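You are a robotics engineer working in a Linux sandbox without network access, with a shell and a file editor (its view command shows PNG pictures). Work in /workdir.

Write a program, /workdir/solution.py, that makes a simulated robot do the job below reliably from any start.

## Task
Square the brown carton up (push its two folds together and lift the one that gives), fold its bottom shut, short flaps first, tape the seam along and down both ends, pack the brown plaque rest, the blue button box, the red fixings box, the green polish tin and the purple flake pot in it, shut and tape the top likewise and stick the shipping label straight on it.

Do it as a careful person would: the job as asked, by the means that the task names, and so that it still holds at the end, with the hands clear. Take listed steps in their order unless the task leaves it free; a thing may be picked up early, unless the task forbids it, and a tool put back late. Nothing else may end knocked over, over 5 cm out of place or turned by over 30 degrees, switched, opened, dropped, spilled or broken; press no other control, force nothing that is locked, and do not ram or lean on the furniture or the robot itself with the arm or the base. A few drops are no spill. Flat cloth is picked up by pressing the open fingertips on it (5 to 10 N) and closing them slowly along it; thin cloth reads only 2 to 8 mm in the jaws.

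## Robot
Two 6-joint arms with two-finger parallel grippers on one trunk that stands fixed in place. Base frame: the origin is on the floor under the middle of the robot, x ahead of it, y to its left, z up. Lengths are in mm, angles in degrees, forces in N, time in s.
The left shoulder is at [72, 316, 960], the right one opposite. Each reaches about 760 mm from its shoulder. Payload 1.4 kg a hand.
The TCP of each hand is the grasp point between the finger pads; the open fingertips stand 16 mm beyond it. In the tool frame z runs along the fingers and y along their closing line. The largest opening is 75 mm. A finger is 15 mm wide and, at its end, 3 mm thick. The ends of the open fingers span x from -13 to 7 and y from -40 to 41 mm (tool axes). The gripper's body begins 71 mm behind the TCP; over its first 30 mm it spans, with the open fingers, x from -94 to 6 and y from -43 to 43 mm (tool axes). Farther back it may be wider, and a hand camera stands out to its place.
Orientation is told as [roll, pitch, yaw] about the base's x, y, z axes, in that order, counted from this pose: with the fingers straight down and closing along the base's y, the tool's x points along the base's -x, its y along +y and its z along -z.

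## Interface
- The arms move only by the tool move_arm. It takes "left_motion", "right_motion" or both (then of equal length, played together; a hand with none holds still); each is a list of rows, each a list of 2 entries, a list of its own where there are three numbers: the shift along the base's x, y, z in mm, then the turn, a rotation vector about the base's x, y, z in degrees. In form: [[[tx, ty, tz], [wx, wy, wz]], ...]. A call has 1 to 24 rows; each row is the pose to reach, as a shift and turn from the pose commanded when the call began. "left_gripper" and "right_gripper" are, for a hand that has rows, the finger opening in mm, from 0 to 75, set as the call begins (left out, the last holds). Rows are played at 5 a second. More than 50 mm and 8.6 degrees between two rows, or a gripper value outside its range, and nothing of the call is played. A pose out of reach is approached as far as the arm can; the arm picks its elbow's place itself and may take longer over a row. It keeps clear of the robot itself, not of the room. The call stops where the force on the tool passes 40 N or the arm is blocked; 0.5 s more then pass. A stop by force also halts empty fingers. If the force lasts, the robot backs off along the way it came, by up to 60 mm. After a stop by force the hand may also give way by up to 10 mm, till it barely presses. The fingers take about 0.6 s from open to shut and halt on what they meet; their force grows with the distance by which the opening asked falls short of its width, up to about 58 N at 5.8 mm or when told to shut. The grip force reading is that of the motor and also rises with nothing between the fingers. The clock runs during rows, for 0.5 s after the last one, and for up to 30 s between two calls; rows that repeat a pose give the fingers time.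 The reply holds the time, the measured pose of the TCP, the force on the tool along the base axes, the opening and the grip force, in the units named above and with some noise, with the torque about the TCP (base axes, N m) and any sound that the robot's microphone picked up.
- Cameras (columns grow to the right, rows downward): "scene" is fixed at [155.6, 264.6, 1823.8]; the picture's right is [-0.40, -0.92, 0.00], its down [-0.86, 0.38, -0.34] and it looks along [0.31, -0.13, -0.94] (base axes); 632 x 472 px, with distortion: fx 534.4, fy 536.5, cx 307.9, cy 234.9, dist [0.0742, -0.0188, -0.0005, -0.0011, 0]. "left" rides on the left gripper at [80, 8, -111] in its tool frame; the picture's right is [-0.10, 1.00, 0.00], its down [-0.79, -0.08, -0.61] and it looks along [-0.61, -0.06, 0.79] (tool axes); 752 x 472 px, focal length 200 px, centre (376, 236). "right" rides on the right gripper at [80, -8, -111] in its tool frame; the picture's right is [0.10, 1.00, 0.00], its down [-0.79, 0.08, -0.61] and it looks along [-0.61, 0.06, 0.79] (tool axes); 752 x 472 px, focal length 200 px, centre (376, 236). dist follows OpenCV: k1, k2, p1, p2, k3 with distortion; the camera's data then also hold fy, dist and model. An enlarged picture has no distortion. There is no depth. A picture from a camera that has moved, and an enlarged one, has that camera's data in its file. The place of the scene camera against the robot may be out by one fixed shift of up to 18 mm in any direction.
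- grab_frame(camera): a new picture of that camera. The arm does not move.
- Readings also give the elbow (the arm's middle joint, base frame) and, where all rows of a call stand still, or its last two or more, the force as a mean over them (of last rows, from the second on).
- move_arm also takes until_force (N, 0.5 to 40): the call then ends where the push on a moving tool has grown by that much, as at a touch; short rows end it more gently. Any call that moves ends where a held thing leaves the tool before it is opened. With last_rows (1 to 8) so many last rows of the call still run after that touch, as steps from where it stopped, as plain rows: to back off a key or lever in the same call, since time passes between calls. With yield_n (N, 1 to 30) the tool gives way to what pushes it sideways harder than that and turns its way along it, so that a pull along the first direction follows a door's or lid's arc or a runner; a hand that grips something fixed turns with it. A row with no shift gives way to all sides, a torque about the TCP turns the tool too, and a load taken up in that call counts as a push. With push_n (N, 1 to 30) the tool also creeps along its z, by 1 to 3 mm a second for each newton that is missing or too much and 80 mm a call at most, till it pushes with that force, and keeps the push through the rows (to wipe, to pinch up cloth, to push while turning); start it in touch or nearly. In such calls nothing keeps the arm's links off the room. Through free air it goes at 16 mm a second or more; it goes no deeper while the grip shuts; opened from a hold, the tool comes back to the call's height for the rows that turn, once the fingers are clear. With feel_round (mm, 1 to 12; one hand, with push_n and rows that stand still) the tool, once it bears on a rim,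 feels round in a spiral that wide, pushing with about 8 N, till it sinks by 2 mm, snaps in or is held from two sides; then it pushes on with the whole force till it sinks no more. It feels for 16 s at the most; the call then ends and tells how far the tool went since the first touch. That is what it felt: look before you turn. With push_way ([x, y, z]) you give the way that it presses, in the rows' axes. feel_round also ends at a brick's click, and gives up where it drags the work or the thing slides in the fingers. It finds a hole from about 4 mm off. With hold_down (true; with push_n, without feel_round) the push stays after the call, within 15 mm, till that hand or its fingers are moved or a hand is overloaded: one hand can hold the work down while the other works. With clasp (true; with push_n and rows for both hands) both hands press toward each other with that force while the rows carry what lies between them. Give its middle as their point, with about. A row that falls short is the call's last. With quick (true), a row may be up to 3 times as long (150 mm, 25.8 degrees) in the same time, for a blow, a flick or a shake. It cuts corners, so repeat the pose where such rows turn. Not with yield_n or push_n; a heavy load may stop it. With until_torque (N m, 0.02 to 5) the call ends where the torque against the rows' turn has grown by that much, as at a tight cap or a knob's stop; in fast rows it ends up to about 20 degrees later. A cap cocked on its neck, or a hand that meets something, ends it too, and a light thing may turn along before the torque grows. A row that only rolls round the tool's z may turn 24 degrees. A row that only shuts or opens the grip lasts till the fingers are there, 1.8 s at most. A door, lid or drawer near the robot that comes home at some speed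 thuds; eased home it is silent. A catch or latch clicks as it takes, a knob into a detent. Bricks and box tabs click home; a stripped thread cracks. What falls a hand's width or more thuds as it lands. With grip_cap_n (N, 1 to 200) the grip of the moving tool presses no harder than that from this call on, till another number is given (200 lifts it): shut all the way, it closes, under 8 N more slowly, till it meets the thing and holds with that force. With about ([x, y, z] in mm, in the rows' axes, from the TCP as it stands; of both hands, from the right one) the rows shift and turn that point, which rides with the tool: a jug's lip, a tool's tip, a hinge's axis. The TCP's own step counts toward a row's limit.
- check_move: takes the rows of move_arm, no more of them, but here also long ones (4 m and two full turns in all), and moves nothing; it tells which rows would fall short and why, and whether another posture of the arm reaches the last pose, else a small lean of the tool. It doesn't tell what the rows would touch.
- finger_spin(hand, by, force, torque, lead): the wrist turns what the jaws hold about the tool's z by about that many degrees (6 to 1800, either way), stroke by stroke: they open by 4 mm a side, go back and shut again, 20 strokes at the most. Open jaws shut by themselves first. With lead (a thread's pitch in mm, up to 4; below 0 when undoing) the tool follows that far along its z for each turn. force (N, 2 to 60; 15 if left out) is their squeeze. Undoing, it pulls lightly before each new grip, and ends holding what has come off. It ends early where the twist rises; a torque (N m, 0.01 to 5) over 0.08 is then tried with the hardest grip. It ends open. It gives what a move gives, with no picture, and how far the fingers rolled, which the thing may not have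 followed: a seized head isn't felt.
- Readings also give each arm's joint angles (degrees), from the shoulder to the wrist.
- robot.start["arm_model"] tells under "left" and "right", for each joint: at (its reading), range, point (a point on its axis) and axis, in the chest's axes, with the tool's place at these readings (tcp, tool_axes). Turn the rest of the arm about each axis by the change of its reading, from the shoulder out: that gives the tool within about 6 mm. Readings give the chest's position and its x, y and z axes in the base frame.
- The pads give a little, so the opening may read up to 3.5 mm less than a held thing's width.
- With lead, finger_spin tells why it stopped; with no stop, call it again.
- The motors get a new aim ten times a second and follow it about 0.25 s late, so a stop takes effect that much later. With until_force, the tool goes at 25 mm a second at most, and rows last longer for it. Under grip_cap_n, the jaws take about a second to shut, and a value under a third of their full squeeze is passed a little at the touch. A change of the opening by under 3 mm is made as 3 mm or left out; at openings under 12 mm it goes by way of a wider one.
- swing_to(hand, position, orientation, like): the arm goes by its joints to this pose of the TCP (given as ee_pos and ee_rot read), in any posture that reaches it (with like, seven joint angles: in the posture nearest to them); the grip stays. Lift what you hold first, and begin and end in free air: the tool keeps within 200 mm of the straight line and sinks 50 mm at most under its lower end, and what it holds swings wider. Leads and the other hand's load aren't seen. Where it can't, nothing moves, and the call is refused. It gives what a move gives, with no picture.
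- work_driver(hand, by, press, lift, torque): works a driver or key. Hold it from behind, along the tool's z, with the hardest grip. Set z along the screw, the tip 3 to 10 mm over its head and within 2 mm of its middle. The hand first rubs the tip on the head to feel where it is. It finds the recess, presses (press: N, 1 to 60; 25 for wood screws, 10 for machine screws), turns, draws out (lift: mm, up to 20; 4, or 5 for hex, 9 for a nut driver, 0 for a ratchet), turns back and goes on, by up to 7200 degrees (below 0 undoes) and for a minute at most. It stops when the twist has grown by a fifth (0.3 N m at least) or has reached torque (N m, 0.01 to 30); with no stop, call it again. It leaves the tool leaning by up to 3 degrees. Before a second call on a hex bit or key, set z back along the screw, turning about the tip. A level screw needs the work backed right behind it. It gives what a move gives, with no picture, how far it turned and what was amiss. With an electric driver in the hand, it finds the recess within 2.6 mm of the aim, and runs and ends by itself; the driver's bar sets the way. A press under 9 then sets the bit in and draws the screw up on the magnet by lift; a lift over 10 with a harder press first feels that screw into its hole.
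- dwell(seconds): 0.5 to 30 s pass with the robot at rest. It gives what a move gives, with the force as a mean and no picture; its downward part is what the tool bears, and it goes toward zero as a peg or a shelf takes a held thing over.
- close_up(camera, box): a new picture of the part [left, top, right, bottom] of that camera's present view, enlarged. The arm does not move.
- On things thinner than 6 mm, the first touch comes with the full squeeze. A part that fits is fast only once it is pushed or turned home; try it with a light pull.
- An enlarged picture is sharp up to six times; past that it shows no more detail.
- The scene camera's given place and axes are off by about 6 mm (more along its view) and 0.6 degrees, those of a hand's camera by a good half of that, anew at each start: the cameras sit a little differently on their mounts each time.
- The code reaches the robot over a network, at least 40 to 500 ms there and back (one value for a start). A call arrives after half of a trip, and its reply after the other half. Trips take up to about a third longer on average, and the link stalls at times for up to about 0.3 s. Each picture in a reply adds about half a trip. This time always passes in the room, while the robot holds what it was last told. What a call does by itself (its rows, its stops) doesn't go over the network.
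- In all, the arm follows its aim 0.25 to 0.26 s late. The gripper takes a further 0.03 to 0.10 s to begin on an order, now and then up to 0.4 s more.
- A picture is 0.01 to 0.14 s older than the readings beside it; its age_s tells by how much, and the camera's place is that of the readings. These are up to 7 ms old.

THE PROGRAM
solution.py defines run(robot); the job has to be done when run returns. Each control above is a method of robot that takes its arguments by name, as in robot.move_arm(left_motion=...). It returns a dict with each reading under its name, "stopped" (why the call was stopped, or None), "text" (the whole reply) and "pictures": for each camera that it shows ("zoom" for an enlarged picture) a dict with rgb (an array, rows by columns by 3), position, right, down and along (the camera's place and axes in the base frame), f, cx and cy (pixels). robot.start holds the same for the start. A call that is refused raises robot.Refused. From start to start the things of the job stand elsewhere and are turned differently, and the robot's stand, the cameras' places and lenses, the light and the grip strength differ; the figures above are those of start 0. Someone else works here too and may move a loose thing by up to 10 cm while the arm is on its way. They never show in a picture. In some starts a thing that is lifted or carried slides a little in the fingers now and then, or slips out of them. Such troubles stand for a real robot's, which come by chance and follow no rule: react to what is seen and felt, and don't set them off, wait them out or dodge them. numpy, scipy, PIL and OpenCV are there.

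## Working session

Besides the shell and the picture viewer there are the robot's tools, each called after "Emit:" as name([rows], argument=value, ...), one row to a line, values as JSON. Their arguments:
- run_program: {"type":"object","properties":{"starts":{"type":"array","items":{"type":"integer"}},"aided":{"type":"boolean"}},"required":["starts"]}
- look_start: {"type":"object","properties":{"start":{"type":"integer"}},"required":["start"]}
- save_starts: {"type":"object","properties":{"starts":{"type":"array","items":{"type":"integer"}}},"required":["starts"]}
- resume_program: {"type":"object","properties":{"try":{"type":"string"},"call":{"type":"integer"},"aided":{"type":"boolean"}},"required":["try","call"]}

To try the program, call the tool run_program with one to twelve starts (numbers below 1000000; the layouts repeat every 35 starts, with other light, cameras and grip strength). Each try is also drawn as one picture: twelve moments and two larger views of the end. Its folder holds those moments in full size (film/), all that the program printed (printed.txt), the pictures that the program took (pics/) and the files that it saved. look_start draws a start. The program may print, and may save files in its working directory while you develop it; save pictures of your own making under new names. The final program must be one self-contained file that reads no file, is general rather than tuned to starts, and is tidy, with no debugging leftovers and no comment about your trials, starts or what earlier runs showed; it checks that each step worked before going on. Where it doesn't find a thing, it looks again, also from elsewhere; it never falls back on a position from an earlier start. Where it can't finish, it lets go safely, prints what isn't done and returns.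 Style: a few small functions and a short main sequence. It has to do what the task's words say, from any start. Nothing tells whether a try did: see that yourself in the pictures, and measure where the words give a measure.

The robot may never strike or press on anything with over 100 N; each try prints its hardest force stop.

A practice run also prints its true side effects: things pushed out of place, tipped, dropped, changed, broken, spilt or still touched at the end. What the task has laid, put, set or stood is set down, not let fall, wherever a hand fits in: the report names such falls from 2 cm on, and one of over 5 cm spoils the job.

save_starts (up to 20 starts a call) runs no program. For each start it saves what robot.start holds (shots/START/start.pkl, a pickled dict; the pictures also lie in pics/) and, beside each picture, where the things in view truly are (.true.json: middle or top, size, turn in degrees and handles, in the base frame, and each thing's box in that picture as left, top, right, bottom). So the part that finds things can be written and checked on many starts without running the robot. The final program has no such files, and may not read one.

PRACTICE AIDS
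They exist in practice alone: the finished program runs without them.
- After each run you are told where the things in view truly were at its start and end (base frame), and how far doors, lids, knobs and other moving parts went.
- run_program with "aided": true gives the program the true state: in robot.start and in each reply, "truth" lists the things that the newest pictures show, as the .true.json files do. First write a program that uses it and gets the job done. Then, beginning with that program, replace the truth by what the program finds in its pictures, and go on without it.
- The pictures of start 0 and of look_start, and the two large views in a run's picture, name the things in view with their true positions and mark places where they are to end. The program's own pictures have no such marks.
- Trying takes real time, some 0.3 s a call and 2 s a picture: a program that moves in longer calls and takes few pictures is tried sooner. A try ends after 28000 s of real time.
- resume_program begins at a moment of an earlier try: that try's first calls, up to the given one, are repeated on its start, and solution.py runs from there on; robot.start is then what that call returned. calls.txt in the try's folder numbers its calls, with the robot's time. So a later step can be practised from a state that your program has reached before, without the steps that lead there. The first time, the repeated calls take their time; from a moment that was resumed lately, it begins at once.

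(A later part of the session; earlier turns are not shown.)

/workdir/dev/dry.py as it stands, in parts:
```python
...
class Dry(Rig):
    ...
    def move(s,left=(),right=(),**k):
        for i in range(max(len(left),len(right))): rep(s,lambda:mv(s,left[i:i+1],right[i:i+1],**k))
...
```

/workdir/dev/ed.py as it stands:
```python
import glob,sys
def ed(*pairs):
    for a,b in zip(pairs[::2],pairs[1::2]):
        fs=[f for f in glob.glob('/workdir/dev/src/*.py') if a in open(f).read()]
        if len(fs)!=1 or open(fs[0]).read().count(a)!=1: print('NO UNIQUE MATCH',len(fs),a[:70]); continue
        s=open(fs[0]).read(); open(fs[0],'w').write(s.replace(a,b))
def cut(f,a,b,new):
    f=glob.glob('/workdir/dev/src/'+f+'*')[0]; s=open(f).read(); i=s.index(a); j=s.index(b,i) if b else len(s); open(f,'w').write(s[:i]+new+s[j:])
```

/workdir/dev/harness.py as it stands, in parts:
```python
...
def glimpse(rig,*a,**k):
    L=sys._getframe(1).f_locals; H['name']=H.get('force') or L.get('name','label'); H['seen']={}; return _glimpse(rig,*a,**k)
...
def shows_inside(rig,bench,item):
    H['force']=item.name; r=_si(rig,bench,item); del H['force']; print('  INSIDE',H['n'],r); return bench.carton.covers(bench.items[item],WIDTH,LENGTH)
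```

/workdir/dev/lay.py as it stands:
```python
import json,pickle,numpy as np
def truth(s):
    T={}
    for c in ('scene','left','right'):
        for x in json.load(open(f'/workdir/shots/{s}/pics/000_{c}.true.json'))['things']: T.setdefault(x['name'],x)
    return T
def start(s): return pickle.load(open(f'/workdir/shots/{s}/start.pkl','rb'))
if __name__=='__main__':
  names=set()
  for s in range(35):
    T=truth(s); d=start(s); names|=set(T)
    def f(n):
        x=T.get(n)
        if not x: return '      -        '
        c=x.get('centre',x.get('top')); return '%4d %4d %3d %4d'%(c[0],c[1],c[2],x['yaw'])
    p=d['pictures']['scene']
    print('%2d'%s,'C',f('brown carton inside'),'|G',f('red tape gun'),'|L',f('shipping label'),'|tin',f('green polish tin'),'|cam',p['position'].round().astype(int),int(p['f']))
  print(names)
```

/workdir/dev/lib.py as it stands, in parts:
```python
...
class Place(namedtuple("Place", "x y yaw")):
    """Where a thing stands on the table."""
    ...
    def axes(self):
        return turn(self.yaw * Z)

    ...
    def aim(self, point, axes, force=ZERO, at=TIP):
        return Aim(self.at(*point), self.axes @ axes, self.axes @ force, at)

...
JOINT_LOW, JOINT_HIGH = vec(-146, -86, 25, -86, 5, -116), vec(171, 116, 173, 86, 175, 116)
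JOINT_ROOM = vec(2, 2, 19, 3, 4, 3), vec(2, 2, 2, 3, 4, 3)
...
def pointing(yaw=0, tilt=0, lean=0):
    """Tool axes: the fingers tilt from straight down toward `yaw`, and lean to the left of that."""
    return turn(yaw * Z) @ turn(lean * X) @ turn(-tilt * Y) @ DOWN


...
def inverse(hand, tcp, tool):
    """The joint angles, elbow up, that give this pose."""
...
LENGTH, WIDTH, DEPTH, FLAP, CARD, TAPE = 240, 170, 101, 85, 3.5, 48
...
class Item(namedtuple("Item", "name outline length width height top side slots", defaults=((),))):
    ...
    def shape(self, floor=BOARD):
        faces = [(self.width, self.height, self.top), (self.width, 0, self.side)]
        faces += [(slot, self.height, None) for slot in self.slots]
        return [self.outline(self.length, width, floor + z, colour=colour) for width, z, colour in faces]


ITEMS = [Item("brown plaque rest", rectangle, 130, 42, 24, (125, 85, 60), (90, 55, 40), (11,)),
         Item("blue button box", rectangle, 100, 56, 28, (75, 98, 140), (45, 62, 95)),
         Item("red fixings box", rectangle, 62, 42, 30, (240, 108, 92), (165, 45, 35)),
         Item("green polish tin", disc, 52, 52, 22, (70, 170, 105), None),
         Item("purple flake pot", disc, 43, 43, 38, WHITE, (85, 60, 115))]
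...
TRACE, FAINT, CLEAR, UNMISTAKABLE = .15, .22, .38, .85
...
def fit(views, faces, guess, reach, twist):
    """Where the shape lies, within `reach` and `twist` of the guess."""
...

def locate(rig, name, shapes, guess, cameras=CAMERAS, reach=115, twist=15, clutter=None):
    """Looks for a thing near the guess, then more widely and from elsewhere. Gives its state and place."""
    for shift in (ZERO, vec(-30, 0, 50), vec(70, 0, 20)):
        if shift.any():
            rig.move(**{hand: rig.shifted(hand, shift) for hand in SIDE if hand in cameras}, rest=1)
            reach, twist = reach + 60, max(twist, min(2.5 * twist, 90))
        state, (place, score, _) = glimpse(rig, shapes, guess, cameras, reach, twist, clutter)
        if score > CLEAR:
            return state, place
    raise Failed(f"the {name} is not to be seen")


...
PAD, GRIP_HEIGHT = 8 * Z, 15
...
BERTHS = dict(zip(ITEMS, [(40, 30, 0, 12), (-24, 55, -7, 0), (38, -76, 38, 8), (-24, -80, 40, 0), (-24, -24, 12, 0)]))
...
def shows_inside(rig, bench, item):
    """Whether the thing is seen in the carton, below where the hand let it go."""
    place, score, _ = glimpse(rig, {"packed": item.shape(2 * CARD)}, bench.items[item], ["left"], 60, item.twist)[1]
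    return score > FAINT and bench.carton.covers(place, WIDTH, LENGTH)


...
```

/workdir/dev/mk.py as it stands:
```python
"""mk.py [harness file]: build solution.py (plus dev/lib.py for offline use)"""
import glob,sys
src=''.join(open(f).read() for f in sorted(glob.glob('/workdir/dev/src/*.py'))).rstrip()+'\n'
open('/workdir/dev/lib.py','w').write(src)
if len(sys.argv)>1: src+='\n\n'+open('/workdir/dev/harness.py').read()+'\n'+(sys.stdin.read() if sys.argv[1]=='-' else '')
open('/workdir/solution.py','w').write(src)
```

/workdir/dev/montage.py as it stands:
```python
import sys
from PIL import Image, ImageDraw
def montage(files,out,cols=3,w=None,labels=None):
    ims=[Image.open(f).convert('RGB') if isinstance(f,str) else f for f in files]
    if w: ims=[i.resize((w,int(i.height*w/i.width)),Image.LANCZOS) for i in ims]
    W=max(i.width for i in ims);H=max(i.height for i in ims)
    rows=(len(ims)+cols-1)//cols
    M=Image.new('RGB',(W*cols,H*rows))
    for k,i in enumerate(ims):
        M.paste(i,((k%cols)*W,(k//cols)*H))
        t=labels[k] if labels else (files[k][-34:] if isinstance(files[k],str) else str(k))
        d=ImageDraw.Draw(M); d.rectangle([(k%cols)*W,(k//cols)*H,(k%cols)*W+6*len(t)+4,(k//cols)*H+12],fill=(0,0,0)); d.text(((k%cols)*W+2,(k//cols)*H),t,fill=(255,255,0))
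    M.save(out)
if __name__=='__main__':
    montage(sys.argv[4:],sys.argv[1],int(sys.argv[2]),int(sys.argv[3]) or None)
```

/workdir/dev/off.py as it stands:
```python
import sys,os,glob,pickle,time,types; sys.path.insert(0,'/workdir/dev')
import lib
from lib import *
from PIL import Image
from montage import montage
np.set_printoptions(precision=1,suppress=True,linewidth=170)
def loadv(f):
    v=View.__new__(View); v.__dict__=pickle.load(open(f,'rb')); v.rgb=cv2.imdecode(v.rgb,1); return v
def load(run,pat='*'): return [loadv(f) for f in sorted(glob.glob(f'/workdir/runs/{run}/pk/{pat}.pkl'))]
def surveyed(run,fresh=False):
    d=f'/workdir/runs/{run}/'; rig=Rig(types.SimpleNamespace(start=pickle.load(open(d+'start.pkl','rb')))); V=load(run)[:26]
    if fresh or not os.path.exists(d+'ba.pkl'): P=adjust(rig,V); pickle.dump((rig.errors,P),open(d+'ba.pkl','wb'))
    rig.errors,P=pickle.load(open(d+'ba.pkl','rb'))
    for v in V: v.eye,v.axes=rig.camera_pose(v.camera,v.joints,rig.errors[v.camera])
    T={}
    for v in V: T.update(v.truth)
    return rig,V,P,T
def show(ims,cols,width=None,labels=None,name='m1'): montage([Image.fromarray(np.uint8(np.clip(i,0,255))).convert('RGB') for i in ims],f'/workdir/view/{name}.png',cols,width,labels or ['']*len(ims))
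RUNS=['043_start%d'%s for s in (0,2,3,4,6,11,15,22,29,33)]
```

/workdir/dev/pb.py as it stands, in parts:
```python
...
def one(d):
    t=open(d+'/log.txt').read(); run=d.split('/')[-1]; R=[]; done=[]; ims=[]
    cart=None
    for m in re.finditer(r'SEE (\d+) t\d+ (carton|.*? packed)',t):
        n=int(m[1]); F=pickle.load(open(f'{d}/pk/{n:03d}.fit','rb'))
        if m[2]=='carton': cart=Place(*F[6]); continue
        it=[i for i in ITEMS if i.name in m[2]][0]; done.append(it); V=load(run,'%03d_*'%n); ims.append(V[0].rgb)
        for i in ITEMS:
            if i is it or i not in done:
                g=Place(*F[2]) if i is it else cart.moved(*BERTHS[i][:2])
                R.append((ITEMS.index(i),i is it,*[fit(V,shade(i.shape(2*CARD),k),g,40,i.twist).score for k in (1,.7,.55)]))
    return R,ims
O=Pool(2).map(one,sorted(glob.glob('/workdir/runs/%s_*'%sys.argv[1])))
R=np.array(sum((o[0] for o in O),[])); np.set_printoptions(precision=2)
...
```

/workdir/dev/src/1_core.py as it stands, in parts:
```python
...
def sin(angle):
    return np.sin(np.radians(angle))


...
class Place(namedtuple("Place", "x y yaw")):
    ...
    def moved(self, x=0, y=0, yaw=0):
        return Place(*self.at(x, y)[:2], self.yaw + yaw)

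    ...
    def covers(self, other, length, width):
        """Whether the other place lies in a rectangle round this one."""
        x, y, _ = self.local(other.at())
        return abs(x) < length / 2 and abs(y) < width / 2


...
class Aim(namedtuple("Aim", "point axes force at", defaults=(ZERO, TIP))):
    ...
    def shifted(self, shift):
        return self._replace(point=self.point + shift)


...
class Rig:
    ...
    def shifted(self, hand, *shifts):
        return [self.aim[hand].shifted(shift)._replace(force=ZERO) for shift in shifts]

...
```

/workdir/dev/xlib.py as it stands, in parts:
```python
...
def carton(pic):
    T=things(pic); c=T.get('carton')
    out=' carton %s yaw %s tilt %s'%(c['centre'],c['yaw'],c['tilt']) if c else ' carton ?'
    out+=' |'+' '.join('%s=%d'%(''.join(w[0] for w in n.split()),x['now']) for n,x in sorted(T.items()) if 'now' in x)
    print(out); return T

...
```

```bash
cd /workdir/dev; cat > /tmp/r.py <<E
import sys; sys.path.insert(0,'/workdir/dev')
from lib import *
np.set_printoptions(precision=0,suppress=True)
for c in (Place(415,0,0),Place(435,-40,0),Place(435,60,0)):
  for y in (-76,):
    for dy in (0,30):
      for t in (0,10,15,20,25):
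        a=c.aim((19,y+dy,247),pointing(-90,t,8),at=PAD)
        q=inverse('left',a.point+740*Z-a.axes@a.at,a.axes)
        print(tuple(c),dy,t,q,round(min((q-JOINT_LOW-JOINT_ROOM[0]).min(),(JOINT_HIGH-JOINT_ROOM[1]-q).min())))
E
python /tmp/r.py; cd ..; ./L 'SEE.*carton -' | awk '/##/{print} /SEE/{if(!s[$0]&&c++%6==0)print}' | cut -c1-90 | head -40
```

```text
(415, 0, 0) 0 0 [ 50.  62.  14.  99.  96. -40.] -30
(415, 0, 0) 0 10 [ 48.  60.  14.  93.  89. -43.] -30
(415, 0, 0) 0 15 [ 47.  60.  14.  90.  85. -43.] -30
(415, 0, 0) 0 20 [ 46.  59.  14.  87.  82. -44.] -30
(415, 0, 0) 0 25 [ 44.  57.  17.  83.  78. -45.] -27
(415, 0, 0) 30 0 [ 48.  61.  14. 100.  96. -42.] -30
(415, 0, 0) 30 10 [ 46.  59.  14.  94.  89. -45.] -30
(415, 0, 0) 30 15 [ 45.  58.  14.  92.  85. -46.] -30
(415, 0, 0) 30 20 [ 43.  52.  26.  83.  81. -47.] -18
(415, 0, 0) 30 25 [ 42.  43.  43.  71.  77. -47.] -1
(435, -40, 0) 0 0 [ 51.  64.  14.  97.  96. -39.] -30
(435, -40, 0) 0 10 [ 49.  62.  14.  91.  89. -41.] -30
(435, -40, 0) 0 15 [ 48.  62.  14.  88.  86. -42.] -30
(435, -40, 0) 0 20 [ 47.  61.  14.  85.  82. -43.] -30
(435, -40, 0) 0 25 [ 46.  61.  14.  82.  78. -43.] -30
(435, -40, 0) 30 0 [ 49.  63.  14.  98.  96. -41.] -30
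(435, -40, 0) 30 10 [ 47.  61.  14.  92.  89. -43.] -30
(435, -40, 0) 30 15 [ 46.  61.  14.  89.  85. -44.] -30
(435, -40, 0) 30 20 [ 45.  60.  14.  86.  81. -45.] -30
(435, -40, 0) 30 25 [ 44.  60.  14.  83.  77. -46.] -30
(435, 60, 0) 0 0 [ 44.  61.  14. 100.  96. -46.] -30
(435, 60, 0) 0 10 [ 42.  59.  14.  95.  88. -49.] -30
(435, 60, 0) 0 15 [ 40.  58.  14.  92.  84. -50.] -30
(435, 60, 0) 0 20 [ 39.  49.  31.  81.  79. -51.] -13
(435, 60, 0) 0 25 [ 37.  42.  45.  72.  75. -52.] 1
(435, 60, 0) 30 0 [ 42.  60.  14. 101.  95. -49.] -30
(435, 60, 0) 30 10 [ 39.  58.  14.  96.  87. -51.] -30
(435, 60, 0) 30 15 [ 38.  47.  35.  83.  83. -53.] -9
(435, 60, 0) 30 20 [ 36.  41.  46.  75.  78. -54.] 2
(435, 60, 0) 30 25 [ 34.  36.  55.  69.  74. -54.] 11
## 086_start37
SEE 208 t506 carton -40 [419.1   1.6  -2.1] off [ 2.   0.  -1.3] s0.79 cpu3
## 086_start39
SEE 229 t577 carton -40 [423.7  25.1   1.1] off [ 2.   2.  -0.2] s0.69 cpu3
## 086_start41
SEE 201 t433 carton -40 [439.4 -20.1  -0.3] off [ 1.3 -2.6 -1.1] s0.73 cpu3
## 086_start43
SEE 262 t565 carton -40 [437.1  26.7  -0. ] off [ 0.   1.3 -0.9] s0.77 cpu4
## 086_start44
SEE 202 t443 carton -40 [420.5   1.3  -2.4] off [-0.7  2.  -0.5] s0.66 cpu3
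## 086_start45
SEE 222 t486 carton -40 [421.5  78.5   1.9] off [ 1.3  0.7 -0.2] s0.69 cpu3
## 086_start48
SEE 209 t494 carton -35 [420.3 -50.2   1.1] off [ 0.7 -0.7  0. ] s0.78 cpu3
## 086_start50
SEE 194 t436 carton -40 [417.9   2.   -1.2] off [1.3 2.  0.2] s0.73 cpu3
## 086_start55
SEE 194 t460 carton -40 [419.4   3.   -1.2] off [ 3.5  0.7 -0.6] s0.76 cpu3
## 086_start59
SEE 216 t477 carton -40 [420.6 -69.8   2.3] off [1.3 1.3 0.2] s0.72 cpu3
## 086_start62
SEE 229 t486 carton -40 [441.8  37.2   0.7] off [ 0.7  0.7 -0.6] s0.81 cpu3
## 086_start68
SEE 216 t543 carton -40 [423.   63.9   0.4] off [ 0.7  0.7 -0.9] s0.85 cpu3
```

```bash
cd /workdir/dev; cat > pb2.py <<'E'
"""items inside carton benchmark, scene view of the following see_carton"""
from off import *
import re
from multiprocessing import Pool
def one(d):
    t=open(d+'/log.txt').read(); run=d.split('/')[-1]; R=[]; done=[]; ims=[]; it=None
    for m in re.finditer(r'SEE (\d+) t\d+ (carton|.*? packed)',t):
        n=int(m[1]); F=pickle.load(open(f'{d}/pk/{n:03d}.fit','rb'))
        if m[2]!='carton':
            it=[i for i in ITEMS if i.name in m[2]][0]; done.append(it); g0=Place(*F[2]); continue
        if it is None: continue
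        cart=Place(*F[6]); V=load(run,'%03d_*'%F[0][0]); ims.append(V[0].rgb)
        for i in ITEMS:
            if i is it or i not in done:
                g=g0 if i is it else cart.moved(*BERTHS[i][:2])
                R.append((ITEMS.index(i),i is it,fit(V,i.shape(2*CARD),g,60,i.twist).score))
        it=None
    return R,ims
O=Pool(2).map(one,sorted(glob.glob('/workdir/runs/%s_*'%sys.argv[1])))
R=np.array(sum((o[0] for o in O),[])); np.set_printoptions(precision=2)
for k,i in enumerate(ITEMS):
    a=R[(R[:,0]==k)&(R[:,1]==1),2]; b=R[(R[:,0]==k)&(R[:,1]==0),2]; print(i.name,'present',np.sort(a),'absent',np.sort(b)[::-1][:6])
show([o[1][-1] for o in O],4,380)
E
python pb2.py 086
```

```text
brown plaque rest present [0.15 0.17 0.17 0.26 0.47 0.55 0.63 0.67 0.78 0.83 0.87 1.26] absent [0.7  0.69 0.63 0.62 0.52 0.5 ]
blue button box present [0.07 0.11 0.11 0.12 0.13 0.13 0.18 0.32 0.47 0.59 0.69 0.7 ] absent [0.08 0.08 0.08 0.08 0.08 0.08]
red fixings box present [0.02 0.04 0.16 0.19 0.29 0.68 0.77 0.79 1.02 1.11 1.26 1.34] absent [0.15 0.14 0.14 0.13 0.13 0.13]
green polish tin present [0.03 0.03 0.03 0.06 0.06 0.11 0.21 0.29 0.63 0.78 0.96 1.1 ] absent [0.04 0.04 0.04 0.04 0.03 0.03]
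purple flake pot present [0.05 0.21 0.23 0.28 0.29 0.4  0.57 0.71 0.84 0.92 1.08 1.36] absent [0.25 0.24 0.23 0.22 0.22 0.22]
```

View /workdir/view/m1.png

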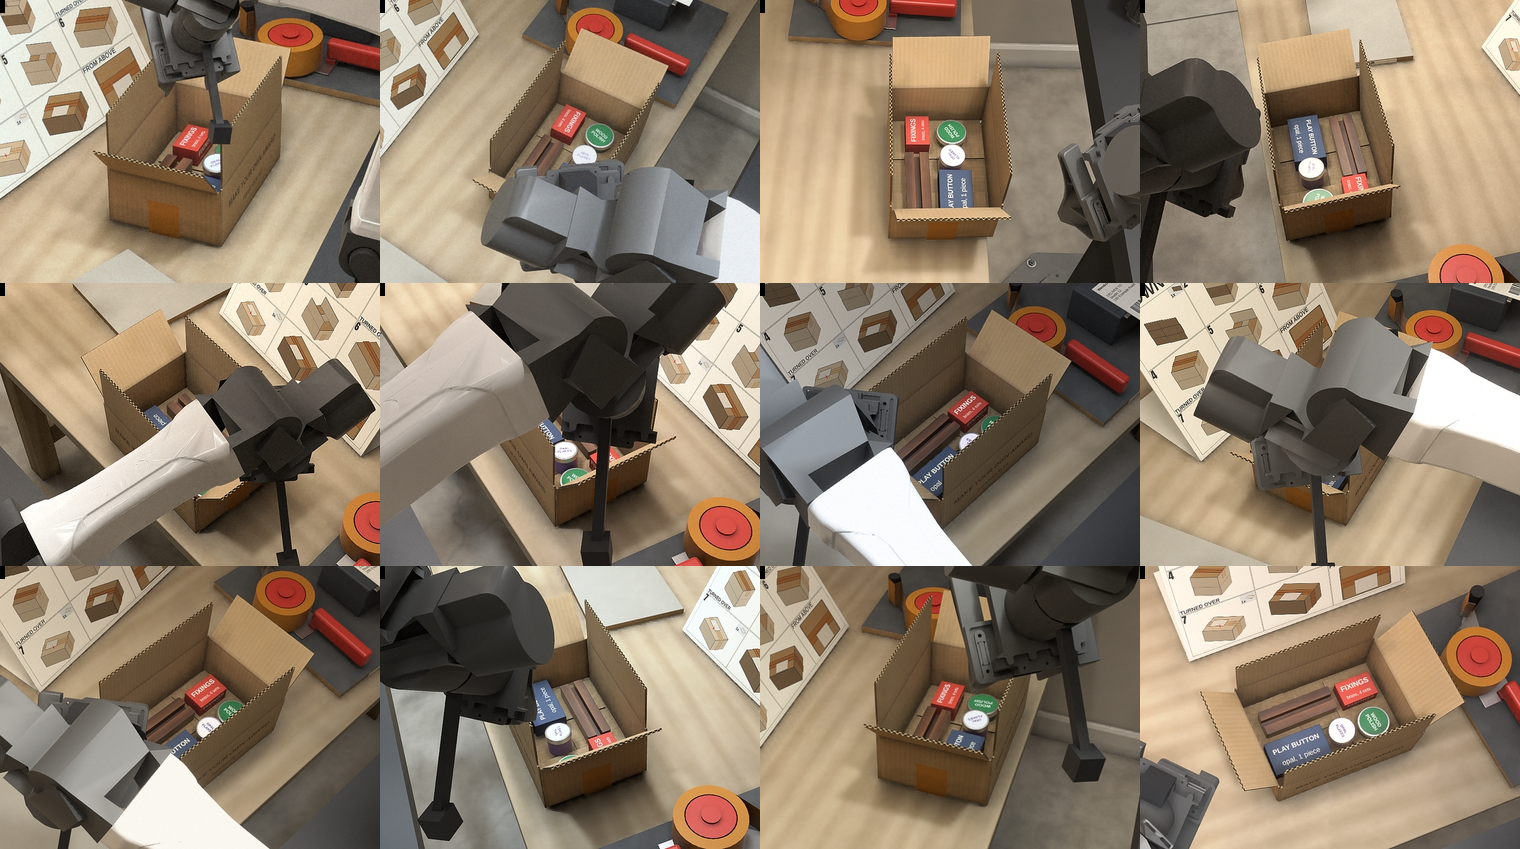

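```bash
cd /workdir/dev; cp -r src src_bak_086; python - <<'E'
from ed import *
ed('''    place, score, _ = glimpse(rig, {"packed": item.shape(2 * CARD)}, bench.items[item], ["left"], 60, item.twist)[1]
    return score > FAINT and bench.carton.covers(place, WIDTH, LENGTH)
''','''    shapes, tilt = {"packed": item.shape(2 * CARD)}, BERTHS[item][2]
    with suppress(Failed):
        rig.move(rig.shifted("left", 150 * sin(tilt) * Y), rest=1)
        bench.items[item] = locate(rig, item.name, shapes, bench.items[item], ["left"], 60, item.twist, FAINT)[1]
        return bench.carton.covers(bench.items[item], WIDTH, LENGTH)
    return False
''',
'reach=115, twist=15, clutter=None):','reach=115, twist=15, least=CLEAR, clutter=None):',
'        if score > CLEAR:\n            return state','        if score > least:\n            return state')
E
sed -i "s/print('  INSIDE',H\['n'\],r); return bench.carton.covers(bench.items\[item\],WIDTH,LENGTH)/print('  INSIDE',H['n'],r); return r/" harness.py; tail -2 harness.py; python mk.py - </dev/null; python dry.py | tail -5
```

```text
def shows_inside(rig,bench,item):
    H['force']=item.name; r=_si(rig,bench,item); del H['force']; print('  INSIDE',H['n'],r); return r
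bringU     | gap(31): 5#14r:plate 5#24r:plate 5#19r:plate 5#13r:plate | lean(35): -27#11l -23#27l -23#8l -23#6l
longU     
gunU       | gap(35): 6#15r:handle 6#5r:handle 6#3r:handle 6#2r:handle
tapeU      | lean(35): -8#11r -6#33r -5#10r -5#0r
retU       | gap(35): 6#15r:handle 6#5r:handle 6#3r:handle 6#2r:handle | lean(1): -5#11r
```

Emit:
run_program(starts=[56,57,58,60,61,63,64,65,66,67,69,70])

```text
start 56: the program ran to its end; ended at 888 s after 429 calls; force stops 0; side effects: none; picture: runs/087_start56/film.png
truly, at the start (base frame, mm): brown carton middle [406.0, 117.0, 742.0], turned -80.0 degrees; brown plaque rest middle [446.0, 360.0, 767.0], turned 128.0 degrees; brown carton inside top [362.0, 109.0, 828.0], turned -80.0 degrees; blue button box middle [663.0, 472.0, 769.0], turned 128.0 degrees; red fixings box middle [544.0, 487.0, 770.0], turned 128.0 degrees; green polish tin middle [530.0, 374.0, 766.0], turned 128.0 degrees; purple flake pot middle [606.0, 402.0, 774.0], turned 128.0 degrees; shipping label middle [395.0, -423.0, 830.0], turned -94.0 degrees; brown carton back bottom flap middle [345.0, -67.0, 752.0], turned to 0.0 degrees (shut 90.0, open 0.0); brown carton front bottom flap middle [314.0, 100.0, 742.0], turned to 0.0 degrees (shut 90.0, open 0.0); brown carton back wall middle [437.0, -50.0, 752.0], turned to 178.0 degrees (shut 90.0, open 0.0); brown carton left bottom flap middle [311.0, 135.0, 749.0], turned to 0.0 degrees (shut 90.0, open 0.0); brown carton left wall middle [400.0, 152.0, 749.0], turned to 2.0 degrees (shut 90.0, open 0.0); brown carton back top flap middle [529.0, -33.0, 752.0], turned to 0.0 degrees (shut 90.0, open 0.0); brown carton front top flap middle [498.0, 134.0,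 742.0], turned to 0.0 degrees (shut 90.0, open 0.0); red tape gun middle [449.0, -269.0, 784.0], turned -4.0 degrees
truly, at the end (base frame, mm): brown carton middle [485.0, -113.0, 792.0], turned -167.0 degrees; brown carton inside top [466.0, -28.0, 748.0], turned -167.0 degrees; shipping label middle [474.0, -67.0, 845.0], turned -77.0 degrees; brown carton right top flap middle [389.0, -46.0, 839.0], turned to 90.0 degrees (shut 90.0, open 0.0); red tape gun middle [447.0, -272.0, 784.0], turned -6.0 degrees; brown carton front top flap middle [476.0, -71.0, 843.0], turned to 90.3 degrees (shut 90.0, open 0.0); label feeder middle [421.0, -425.0, 792.0], turned -94.0 degrees; brown carton right wall middle [347.0, -55.0, 792.0], turned to 89.8 degrees (shut 90.0, open 0.0); packing board middle [445.0, -354.0, 747.0], turned -94.0 degrees; brown carton back top flap middle [456.0, 14.0, 843.0], turned to 90.2 degrees (shut 90.0, open 0.0); brown carton back wall middle [446.0, 56.0, 792.0], turned to 90.2 degrees (shut 90.0, open 0.0); brown carton left top flap middle [542.0, -11.0, 839.0], turned to 90.0 degrees (shut 90.0, open 0.0); brown carton front bottom flap middle [476.0, -71.0, 742.0], turned to 90.0 degrees (shut 90.0, open 0.0)
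truly, parts that move: brown carton back bottom flap turns from 90 (shut) to 0 (open) degrees: 0 at the start, 0 to 90.3 on the way, 90 at the end; brown carton front bottom flap turns from 90 (shut) to 0 (open) degrees: 0 at the start, 0 to 90.3 on the way, 90 at the end; brown carton back wall turns from 90 (shut) to 0 (open) degrees: 178 at the start, 45 to 178 on the way, 90.2 at the end; brown carton left bottom flap turns from 90 (shut) to 0 (open) degrees: 0 at the start, -0.1 to 143.5 on the way, 89.7 at the end; brown carton left wall turns from 90 (shut) to 0 (open) degrees: 2 at the start, 2 to 116.9 on the way, 89.8 at the end; brown carton back top flap turns from 90 (shut) to 0 (open) degrees: 0 at the start, -0.3 to 90.3 on the way, 90.2 at the end; brown carton front top flap turns from 90 (shut) to 0 (open) degrees: 0 at the start, -2.4 to 90.3 on the way, 90.3 at the end; brown carton left top flap turns from 90 (shut) to 0 (open) degrees: 0 at the start, -73.5 to 137.2 on the way, 90 at the end

start 57: the program ran to its end; ended at 1042 s after 452 calls; force stops 0; side effects: none; picture: runs/087_start57/film.png
truly, at the start (base frame, mm): brown plaque rest middle [563.0, 353.0, 767.0], turned -121.0 degrees; brown carton inside top [435.0, 100.0, 828.0], turned -84.0 degrees; blue button box middle [379.0, 514.0, 769.0], turned -121.0 degrees; red fixings box middle [409.0, 398.0, 770.0], turned -121.0 degrees; green polish tin middle [519.0, 426.0, 766.0], turned -121.0 degrees; purple flake pot middle [465.0, 486.0, 774.0], turned -121.0 degrees; shipping label middle [396.0, -411.0, 830.0], turned -93.0 degrees; brown carton back bottom flap middle [403.0, -74.0, 752.0], turned to 0.0 degrees (shut 90.0, open 0.0);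 brown carton front bottom flap middle [386.0, 95.0, 742.0], turned to 0.0 degrees (shut 90.0, open 0.0); brown carton left bottom flap middle [386.0, 130.0, 749.0], turned to 0.0 degrees (shut 90.0, open 0.0); brown carton back wall middle [497.0, -65.0, 752.0], turned to 178.0 degrees (shut 90.0, open 0.0); brown carton left wall middle [476.0, 139.0, 749.0], turned to 2.0 degrees (shut 90.0, open 0.0); red tape gun middle [449.0, -257.0, 784.0], turned -3.0 degrees; brown carton back top flap middle [590.0, -55.0, 752.0], turned to 0.0 degrees (shut 90.0, open 0.0); order board middle [456.0, 428.0, 747.0], turned -121.0 degrees; brown carton front top flap middle [573.0, 114.0, 742.0], turned to 0.0 degrees (shut 90.0, open 0.0)
truly, at the end (base frame, mm): brown carton middle [480.0, -134.0, 792.0], turned -167.0 degrees; brown plaque rest middle [500.0, -80.0, 759.0], turned 13.0 degrees; brown carton inside top [461.0, -50.0, 748.0], turned -167.0 degrees; shipping label middle [465.0, -86.0, 845.0], turned -76.0 degrees; brown carton right top flap middle [384.0, -67.0, 839.0], turned to 90.0 degrees (shut 90.0, open 0.0); brown carton front top flap middle [471.0, -92.0, 843.0], turned to 90.2 degrees (shut 90.0, open 0.0); brown carton right wall middle [342.0, -77.0, 792.0], turned to 89.8 degrees (shut 90.0, open 0.0); red tape gun middle [463.0, -263.0, 784.0], turned -5.0 degrees; label feeder middle [422.0, -413.0, 792.0], turned -93.0 degrees; brown carton back top flap middle [451.0, -7.0, 843.0], turned to 90.2 degrees (shut 90.0, open 0.0); packing board middle [445.0, -342.0, 747.0], turned -93.0 degrees; brown carton left top flap middle [537.0, -32.0, 839.0], turned to 90.0 degrees (shut 90.0, open 0.0); order board middle [456.0, 428.0, 747.0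], turned -121.0 degrees; brown carton front bottom flap middle [471.0, -92.0, 742.0], turned to 90.0 degrees (shut 90.0, open 0.0); brown carton back wall middle [441.0, 35.0, 792.0], turned to 90.2 degrees (shut 90.0, open 0.0)
truly, parts that move: brown carton back bottom flap turns from 90 (shut) to 0 (open) degrees: 0 at the start, 0 to 90.3 on the way, 90 at the end; brown carton front bottom flap turns from 90 (shut) to 0 (open) degrees: 0 at the start, 0 to 90.3 on the way, 90 at the end; brown carton left bottom flap turns from 90 (shut) to 0 (open) degrees: 0 at the start, 0 to 145.1 on the way, 89.7 at the end; brown carton back wall turns from 90 (shut) to 0 (open) degrees: 178 at the start, 45 to 178 on the way, 90.2 at the end; brown carton left wall turns from 90 (shut) to 0 (open) degrees: 2 at the start, 2 to 117.8 on the way, 89.8 at the end; brown carton back top flap turns from 90 (shut) to 0 (open) degrees: 0 at the start, -0.7 to 90.3 on the way, 90.2 at the end; brown carton front top flap turns from 90 (shut) to 0 (open) degrees: 0 at the start, -6.9 to 90.3 on the way, 90.2 at the end; brown carton left top flap turns from 90 (shut) to 0 (open) degrees: 0 at the start, -76 to 137.2 on the way, 90 at the end

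start 58: the program ran to its end; ended at 863 s after 397 calls; force stops 0; side effects: none; picture: runs/087_start58/film.png
truly, at the start (base frame, mm): brown carton middle [477.0, 75.0, 742.0], turned -90.0 degrees; brown plaque rest middle [495.0, 509.0, 767.0], turned 38.0 degrees; brown carton inside top [432.0, 75.0, 828.0], turned -90.0 degrees; blue button box middle [607.0, 291.0, 769.0], turned 38.0 degrees; red fixings box middle [622.0, 411.0, 770.0], turned 38.0 degrees; green polish tin middle [509.0, 425.0, 766.0], turned 38.0 degrees; purple flake pot middle [537.0, 349.0, 774.0], turned 38.0 degrees; shipping label middle [445.0, -436.0, 830.0], turned -91.0 degrees; label feeder middle [471.0, -436.0, 792.0], turned -91.0 degrees; packing board middle [491.0, -364.0, 747.0], turned -91.0 degrees; red tape gun middle [491.0, -279.0, 784.0], turned -1.0 degrees; brown carton right bottom flap middle [387.0, -130.0, 745.0], turned to -0.0 degrees (shut 90.0, open 0.0); brown carton back bottom flap middle [383.0, -95.0, 752.0], turned to 0.0 degrees (shut 90.0, open 0.0); brown carton back wall middle [477.0, -95.0, 752.0], turned to 178.0 degrees (shut 90.0, open 0.0)
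truly, at the end (base frame, mm): brown carton middle [458.0, -136.0, 792.0], turned -169.0 degrees; brown carton inside top [441.0, -51.0, 748.0], turned -169.0 degrees; blue button box middle [493.0, -13.0, 761.0], turned -169.0 degrees; shipping label middle [449.0, -88.0, 845.0], turned -78.0 degrees; brown carton right top flap middle [364.0, -66.0, 839.0], turned to 90.0 degrees (shut 90.0, open 0.0); brown carton front top flap middle [450.0, -94.0, 843.0], turned to 90.2 degrees (shut 90.0, open 0.0); brown carton right wall middle [322.0, -75.0, 792.0], turned to 89.8 degrees (shut 90.0, open 0.0); red tape gun middle [500.0, -282.0, 784.0], turned -2.0 degrees; label feeder middle [471.0, -436.0, 792.0], turned -91.0 degrees; brown carton back top flap middle [432.0, -8.0, 843.0], turned to 90.2 degrees (shut 90.0, open 0.0); brown carton left top flap middle [518.0, -35.0, 839.0], turned to 90.0 degrees (shut 90.0, open 0.0); packing board middle [492.0, -364.0, 747.0], turned -91.0 degrees; brown carton back wall middle [424.0, 34.0, 792.0], turned to 90.2 degrees (shut 90.0, open 0.0); brown carton front bottom flap middle [450.0, -94.0, 742.0], turned to 90.0 degrees (shut 90.0, open 0.0)
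truly, parts that move: brown carton right bottom flap turns from 90 (shut) to 0 (open) degrees: -0 at the start, -0 to 145.4 on the way, 89.7 at the end; brown carton back bottom flap turns from 90 (shut) to 0 (open) degrees: 0 at the start, 0 to 90.3 on the way, 90 at the end; brown carton back wall turns from 90 (shut) to 0 (open) degrees: 178 at the start, 45 to 178 on the way, 90.2 at the end; brown carton left wall turns from 90 (shut) to 0 (open) degrees: 2 at the start, 2 to 119 on the way, 89.8 at the end; brown carton left top flap turns from 90 (shut) to 0 (open) degrees: 0 at the start, -77 to 137.3 on the way, 90 at the end; brown carton left bottom flap turns from 90 (shut) to 0 (open) degrees: 0 at the start, 0 to 144.5 on the way, 89.7 at the end; brown carton right wall turns from 90 (shut) to 0 (open) degrees: 2 at the start, 2 to 135 on the way, 89.8 at the end; brown carton front bottom flap turns from 90 (shut) to 0 (open) degrees: 0 at the start, 0 to 90.3 on the way, 90 at the end

start 60: the program ran to its end; ended at 832 s after 398 calls; force stops 0; side effects: none; picture: runs/087_start60/film.png
truly, at the start (base frame, mm): brown carton middle [377.0, 125.0, 742.0], turned -90.0 degrees; brown plaque rest middle [419.0, 534.0, 767.0], turned 61.0 degrees; brown carton inside top [332.0, 125.0, 828.0], turned -90.0 degrees; blue button box middle [606.0, 378.0, 769.0], turned 61.0 degrees; red fixings box middle [573.0, 493.0, 770.0], turned 61.0 degrees; green polish tin middle [464.0, 463.0, 766.0], turned 61.0 degrees; purple flake pot middle [519.0, 403.0, 774.0], turned 61.0 degrees; shipping label middle [357.0, -417.0, 830.0], turned -90.0 degrees; brown carton back bottom flap middle [283.0, -45.0, 752.0], turned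 to 0.0 degrees (shut 90.0, open 0.0); brown carton back wall middle [377.0, -45.0, 752.0], turned to 178.0 degrees (shut 90.0, open 0.0); brown carton front bottom flap middle [283.0, 125.0, 742.0], turned to 0.0 degrees (shut 90.0, open 0.0); brown carton left bottom flap middle [287.0, 160.0, 749.0], turned to 0.0 degrees (shut 90.0, open 0.0); brown carton left wall middle [377.0, 160.0, 749.0], turned to 2.0 degrees (shut 90.0, open 0.0); brown carton back top flap middle [471.0, -45.0, 752.0], turned to 0.0 degrees (shut 90.0, open 0.0); brown carton front top flap middle [471.0, 125.0, 742.0], turned to 0.0 degrees (shut 90.0, open 0.0); brown carton left top flap middle [467.0, 160.0, 749.0], turned to 0.0 degrees (shut 90.0, open 0.0)
truly, at the end (base frame, mm): brown carton middle [457.0, -135.0, 792.0], turned -170.0 degrees; brown carton inside top [442.0, -50.0, 748.0], turned -170.0 degrees; blue button box middle [491.0, -13.0, 761.0], turned -169.0 degrees; shipping label middle [446.0, -90.0, 845.0], turned -80.0 degrees; brown carton right top flap middle [364.0, -64.0, 839.0], turned to 90.0 degrees (shut 90.0, open 0.0); brown carton front top flap middle [449.0, -93.0, 843.0], turned to 90.3 degrees (shut 90.0, open 0.0); red tape gun middle [401.0, -260.0, 784.0], turned -2.0 degrees; label feeder middle [383.0, -417.0, 792.0], turned -90.0 degrees; brown carton right wall middle [321.0, -71.0, 792.0], turned to 89.8 degrees (shut 90.0, open 0.0); brown carton back top flap middle [434.0, -7.0, 843.0], turned to 90.2 degrees (shut 90.0, open 0.0); packing board middle [402.0, -345.0, 747.0], turned -90.0 degrees; brown carton left top flap middle [519.0, -36.0, 839.0], turned to 90.0 degrees (shut 90.0, open 0.0); brown carton front bottom flap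 middle [449.0, -93.0, 742.0], turned to 90.0 degrees (shut 90.0, open 0.0); brown carton back wall middle [426.0, 36.0, 792.0], turned to 90.2 degrees (shut 90.0, open 0.0); order board middle [527.0, 462.0, 747.0], turned 61.0 degrees
truly, parts that move: brown carton back bottom flap turns from 90 (shut) to 0 (open) degrees: 0 at the start, 0 to 90.3 on the way, 90 at the end; brown carton back wall turns from 90 (shut) to 0 (open) degrees: 178 at the start, 45 to 178 on the way, 90.2 at the end; brown carton front bottom flap turns from 90 (shut) to 0 (open) degrees: 0 at the start, 0 to 90.3 on the way, 90 at the end; brown carton left bottom flap turns from 90 (shut) to 0 (open) degrees: 0 at the start, 0 to 143.9 on the way, 89.7 at the end; brown carton left wall turns from 90 (shut) to 0 (open) degrees: 2 at the start, 2 to 135 on the way, 89.8 at the end; brown carton back top flap turns from 90 (shut) to 0 (open) degrees: 0 at the start, -0.7 to 90.3 on the way, 90.2 at the end; brown carton front top flap turns from 90 (shut) to 0 (open) degrees: 0 at the start, -6.3 to 90.3 on the way, 90.3 at the end; brown carton left top flap turns from 90 (shut) to 0 (open) degrees: 0 at the start, -75.2 to 137.2 on the way, 90 at the end

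start 61: the program ran to its end; ended at 977 s after 397 calls; force stops 0; side effects: none; picture: runs/087_start61/film.png
truly, at the start (base frame, mm): brown carton middle [436.0, 129.0, 742.0], turned -90.0 degrees; brown plaque rest middle [452.0, 500.0, 767.0], turned 64.0 degrees; brown carton inside top [392.0, 128.0, 828.0], turned -90.0 degrees; blue button box middle [649.0, 356.0, 769.0], turned 64.0 degrees; red fixings box middle [609.0, 469.0, 770.0], turned 64.0 degrees; green polish tin middle [502.0, 432.0, 766.0], turned 64.0 degrees; purple flake pot middle [561.0, 376.0, 774.0], turned 64.0 degrees; shipping label middle [463.0, -402.0, 830.0], turned -89.0 degrees; label feeder middle [489.0, -401.0, 792.0], turned -89.0 degrees; packing board middle [507.0, -329.0, 747.0], turned -89.0 degrees; red tape gun middle [504.0, -244.0, 784.0], turned 1.0 degrees; brown carton right bottom flap middle [347.0, -77.0, 745.0], turned to -0.0 degrees (shut 90.0, open 0.0); brown carton right wall middle [437.0, -77.0, 745.0], turned to 2.0 degrees (shut 90.0, open 0.0); brown carton back bottom flap middle [343.0, -42.0, 752.0], turned to 0.0 degrees (shut 90.0, open 0.0); brown carton back wall middle [437.0, -41.0, 752.0], turned to 178.0 degrees (shut 90.0, open 0.0)
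truly, at the end (base frame, mm): brown carton middle [466.0, -118.0, 792.0], turned -166.0 degrees; brown carton inside top [445.0, -33.0, 748.0], turned -166.0 degrees; blue button box middle [493.0, 4.0, 761.0], turned -164.0 degrees; shipping label middle [450.0, -68.0, 845.0], turned -76.0 degrees; brown carton right top flap middle [369.0, -52.0, 839.0], turned to 90.0 degrees (shut 90.0, open 0.0); brown carton front top flap middle [456.0, -76.0, 843.0], turned to 90.2 degrees (shut 90.0, open 0.0); brown carton right wall middle [327.0, -62.0, 792.0], turned to 89.9 degrees (shut 90.0, open 0.0); brown carton back top flap middle [435.0, 9.0, 843.0], turned to 90.1 degrees (shut 90.0, open 0.0); red tape gun middle [501.0, -244.0, 784.0], turned -1.0 degrees; label feeder middle [489.0, -401.0, 792.0], turned -89.0 degrees; brown carton left top flap middle [522.0, -15.0, 839.0], turned to 90.0 degrees (shut 90.0, open 0.0); packing board middle [507.0, -329.0, 747.0], turned -89.0 degrees; brown carton front bottom flap middle [456.0, -76.0, 742.0], turned to 90.0 degrees (shut 90.0, open 0.0); brown carton back wall middle [425.0, 51.0, 792.0], turned to 90.1 degrees (shut 90.0, open 0.0)
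truly, parts that move: brown carton right bottom flap turns from 90 (shut) to 0 (open) degrees: -0 at the start, -0 to 144.1 on the way, 89.7 at the end; brown carton right wall turns from 90 (shut) to 0 (open) degrees: 2 at the start, 2 to 135 on the way, 89.9 at the end; brown carton back bottom flap turns from 90 (shut) to 0 (open) degrees: 0 at the start, 0 to 90.4 on the way, 90 at the end; brown carton back wall turns from 90 (shut) to 0 (open) degrees: 178 at the start, 45 to 178 on the way, 90.1 at the end; brown carton left wall turns from 90 (shut) to 0 (open) degrees: 2 at the start, 2 to 118.4 on the way, 89.9 at the end; brown carton left top flap turns from 90 (shut) to 0 (open) degrees: 0 at the start, -74.4 to 137.2 on the way, 90 at the end; brown carton left bottom flap turns from 90 (shut) to 0 (open) degrees: 0 at the start, 0 to 143 on the way, 89.7 at the end; brown carton front top flap turns from 90 (shut) to 0 (open) degrees: 0 at the start, -5.7 to 90.3 on the way, 90.2 at the end

start 63: the program ran to its end; ended at 940 s after 412 calls; force stops 0; side effects: none; picture: runs/087_start63/film.png
truly, at the start (base frame, mm): brown plaque rest middle [539.0, 311.0, 767.0], turned 147.0 degrees; brown carton inside top [453.0, 58.0, 828.0], turned -92.0 degrees; blue button box middle [707.0, 488.0, 769.0], turned 147.0 degrees; red fixings box middle [589.0, 463.0, 770.0], turned 147.0 degrees; green polish tin middle [613.0, 352.0, 766.0], turned 147.0 degrees; purple flake pot middle [676.0, 404.0, 774.0], turned 147.0 degrees; shipping label middle [449.0, -473.0, 830.0], turned -88.0 degrees; brown carton back bottom flap middle [398.0, -110.0, 752.0], turned to 0.0 degrees (shut 90.0, open 0.0); brown carton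 right bottom flap middle [401.0, -145.0, 745.0], turned to -0.0 degrees (shut 90.0, open 0.0); brown carton front bottom flap middle [404.0, 60.0, 742.0], turned to 0.0 degrees (shut 90.0, open 0.0); brown carton left bottom flap middle [409.0, 95.0, 749.0], turned to 0.0 degrees (shut 90.0, open 0.0); brown carton back wall middle [492.0, -113.0, 752.0], turned to 178.0 degrees (shut 90.0, open 0.0); brown carton right wall middle [491.0, -148.0, 745.0], turned to 2.0 degrees (shut 90.0, open 0.0); brown carton left wall middle [499.0, 92.0, 749.0], turned to 2.0 degrees (shut 90.0, open 0.0); brown carton back top flap middle [586.0, -116.0, 752.0], turned to 0.0 degrees (shut 90.0, open 0.0); red tape gun middle [487.0, -315.0, 784.0], turned 2.0 degrees
truly, at the end (base frame, mm): brown carton middle [452.0, -136.0, 792.0], turned -169.0 degrees; brown plaque rest middle [473.0, -80.0, 759.0], turned 10.0 degrees; brown carton inside top [436.0, -51.0, 748.0], turned -169.0 degrees; shipping label middle [442.0, -90.0, 845.0], turned -79.0 degrees; brown carton right top flap middle [359.0, -65.0, 839.0], turned to 90.0 degrees (shut 90.0, open 0.0); brown carton front top flap middle [444.0, -93.0, 843.0], turned to 90.2 degrees (shut 90.0, open 0.0); brown carton right wall middle [316.0, -73.0, 792.0], turned to 89.8 degrees (shut 90.0, open 0.0); red tape gun middle [487.0, -316.0, 784.0], turned 1.0 degrees; brown carton back top flap middle [428.0, -8.0, 843.0], turned to 90.2 degrees (shut 90.0, open 0.0); label feeder middle [475.0, -472.0, 792.0], turned -88.0 degrees; brown carton back wall middle [419.0, 35.0, 792.0], turned to 90.2 degrees (shut 90.0, open 0.0); brown carton left top flap middle [513.0, -36.0, 839.0], turned to 90.0 degrees (shut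 90.0, open 0.0); packing board middle [491.0, -400.0, 747.0], turned -88.0 degrees; brown carton front bottom flap middle [444.0, -93.0, 742.0], turned to 90.0 degrees (shut 90.0, open 0.0)
truly, parts that move: brown carton back bottom flap turns from 90 (shut) to 0 (open) degrees: 0 at the start, 0 to 90.3 on the way, 90 at the end; brown carton right bottom flap turns from 90 (shut) to 0 (open) degrees: -0 at the start, -0 to 143.6 on the way, 89.7 at the end; brown carton front bottom flap turns from 90 (shut) to 0 (open) degrees: 0 at the start, 0 to 90.3 on the way, 90 at the end; brown carton left bottom flap turns from 90 (shut) to 0 (open) degrees: 0 at the start, 0 to 145.3 on the way, 89.7 at the end; brown carton back wall turns from 90 (shut) to 0 (open) degrees: 178 at the start, 45 to 178 on the way, 90.2 at the end; brown carton right wall turns from 90 (shut) to 0 (open) degrees: 2 at the start, 2 to 135 on the way, 89.8 at the end; brown carton left wall turns from 90 (shut) to 0 (open) degrees: 2 at the start, 2 to 118.2 on the way, 89.8 at the end; brown carton back top flap turns from 90 (shut) to 0 (open) degrees: 0 at the start, -0.5 to 90.3 on the way, 90.2 at the end

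start 64: the program ran to its end; ended at 914 s after 397 calls; force stops 0; side effects: none; picture: runs/087_start64/film.png
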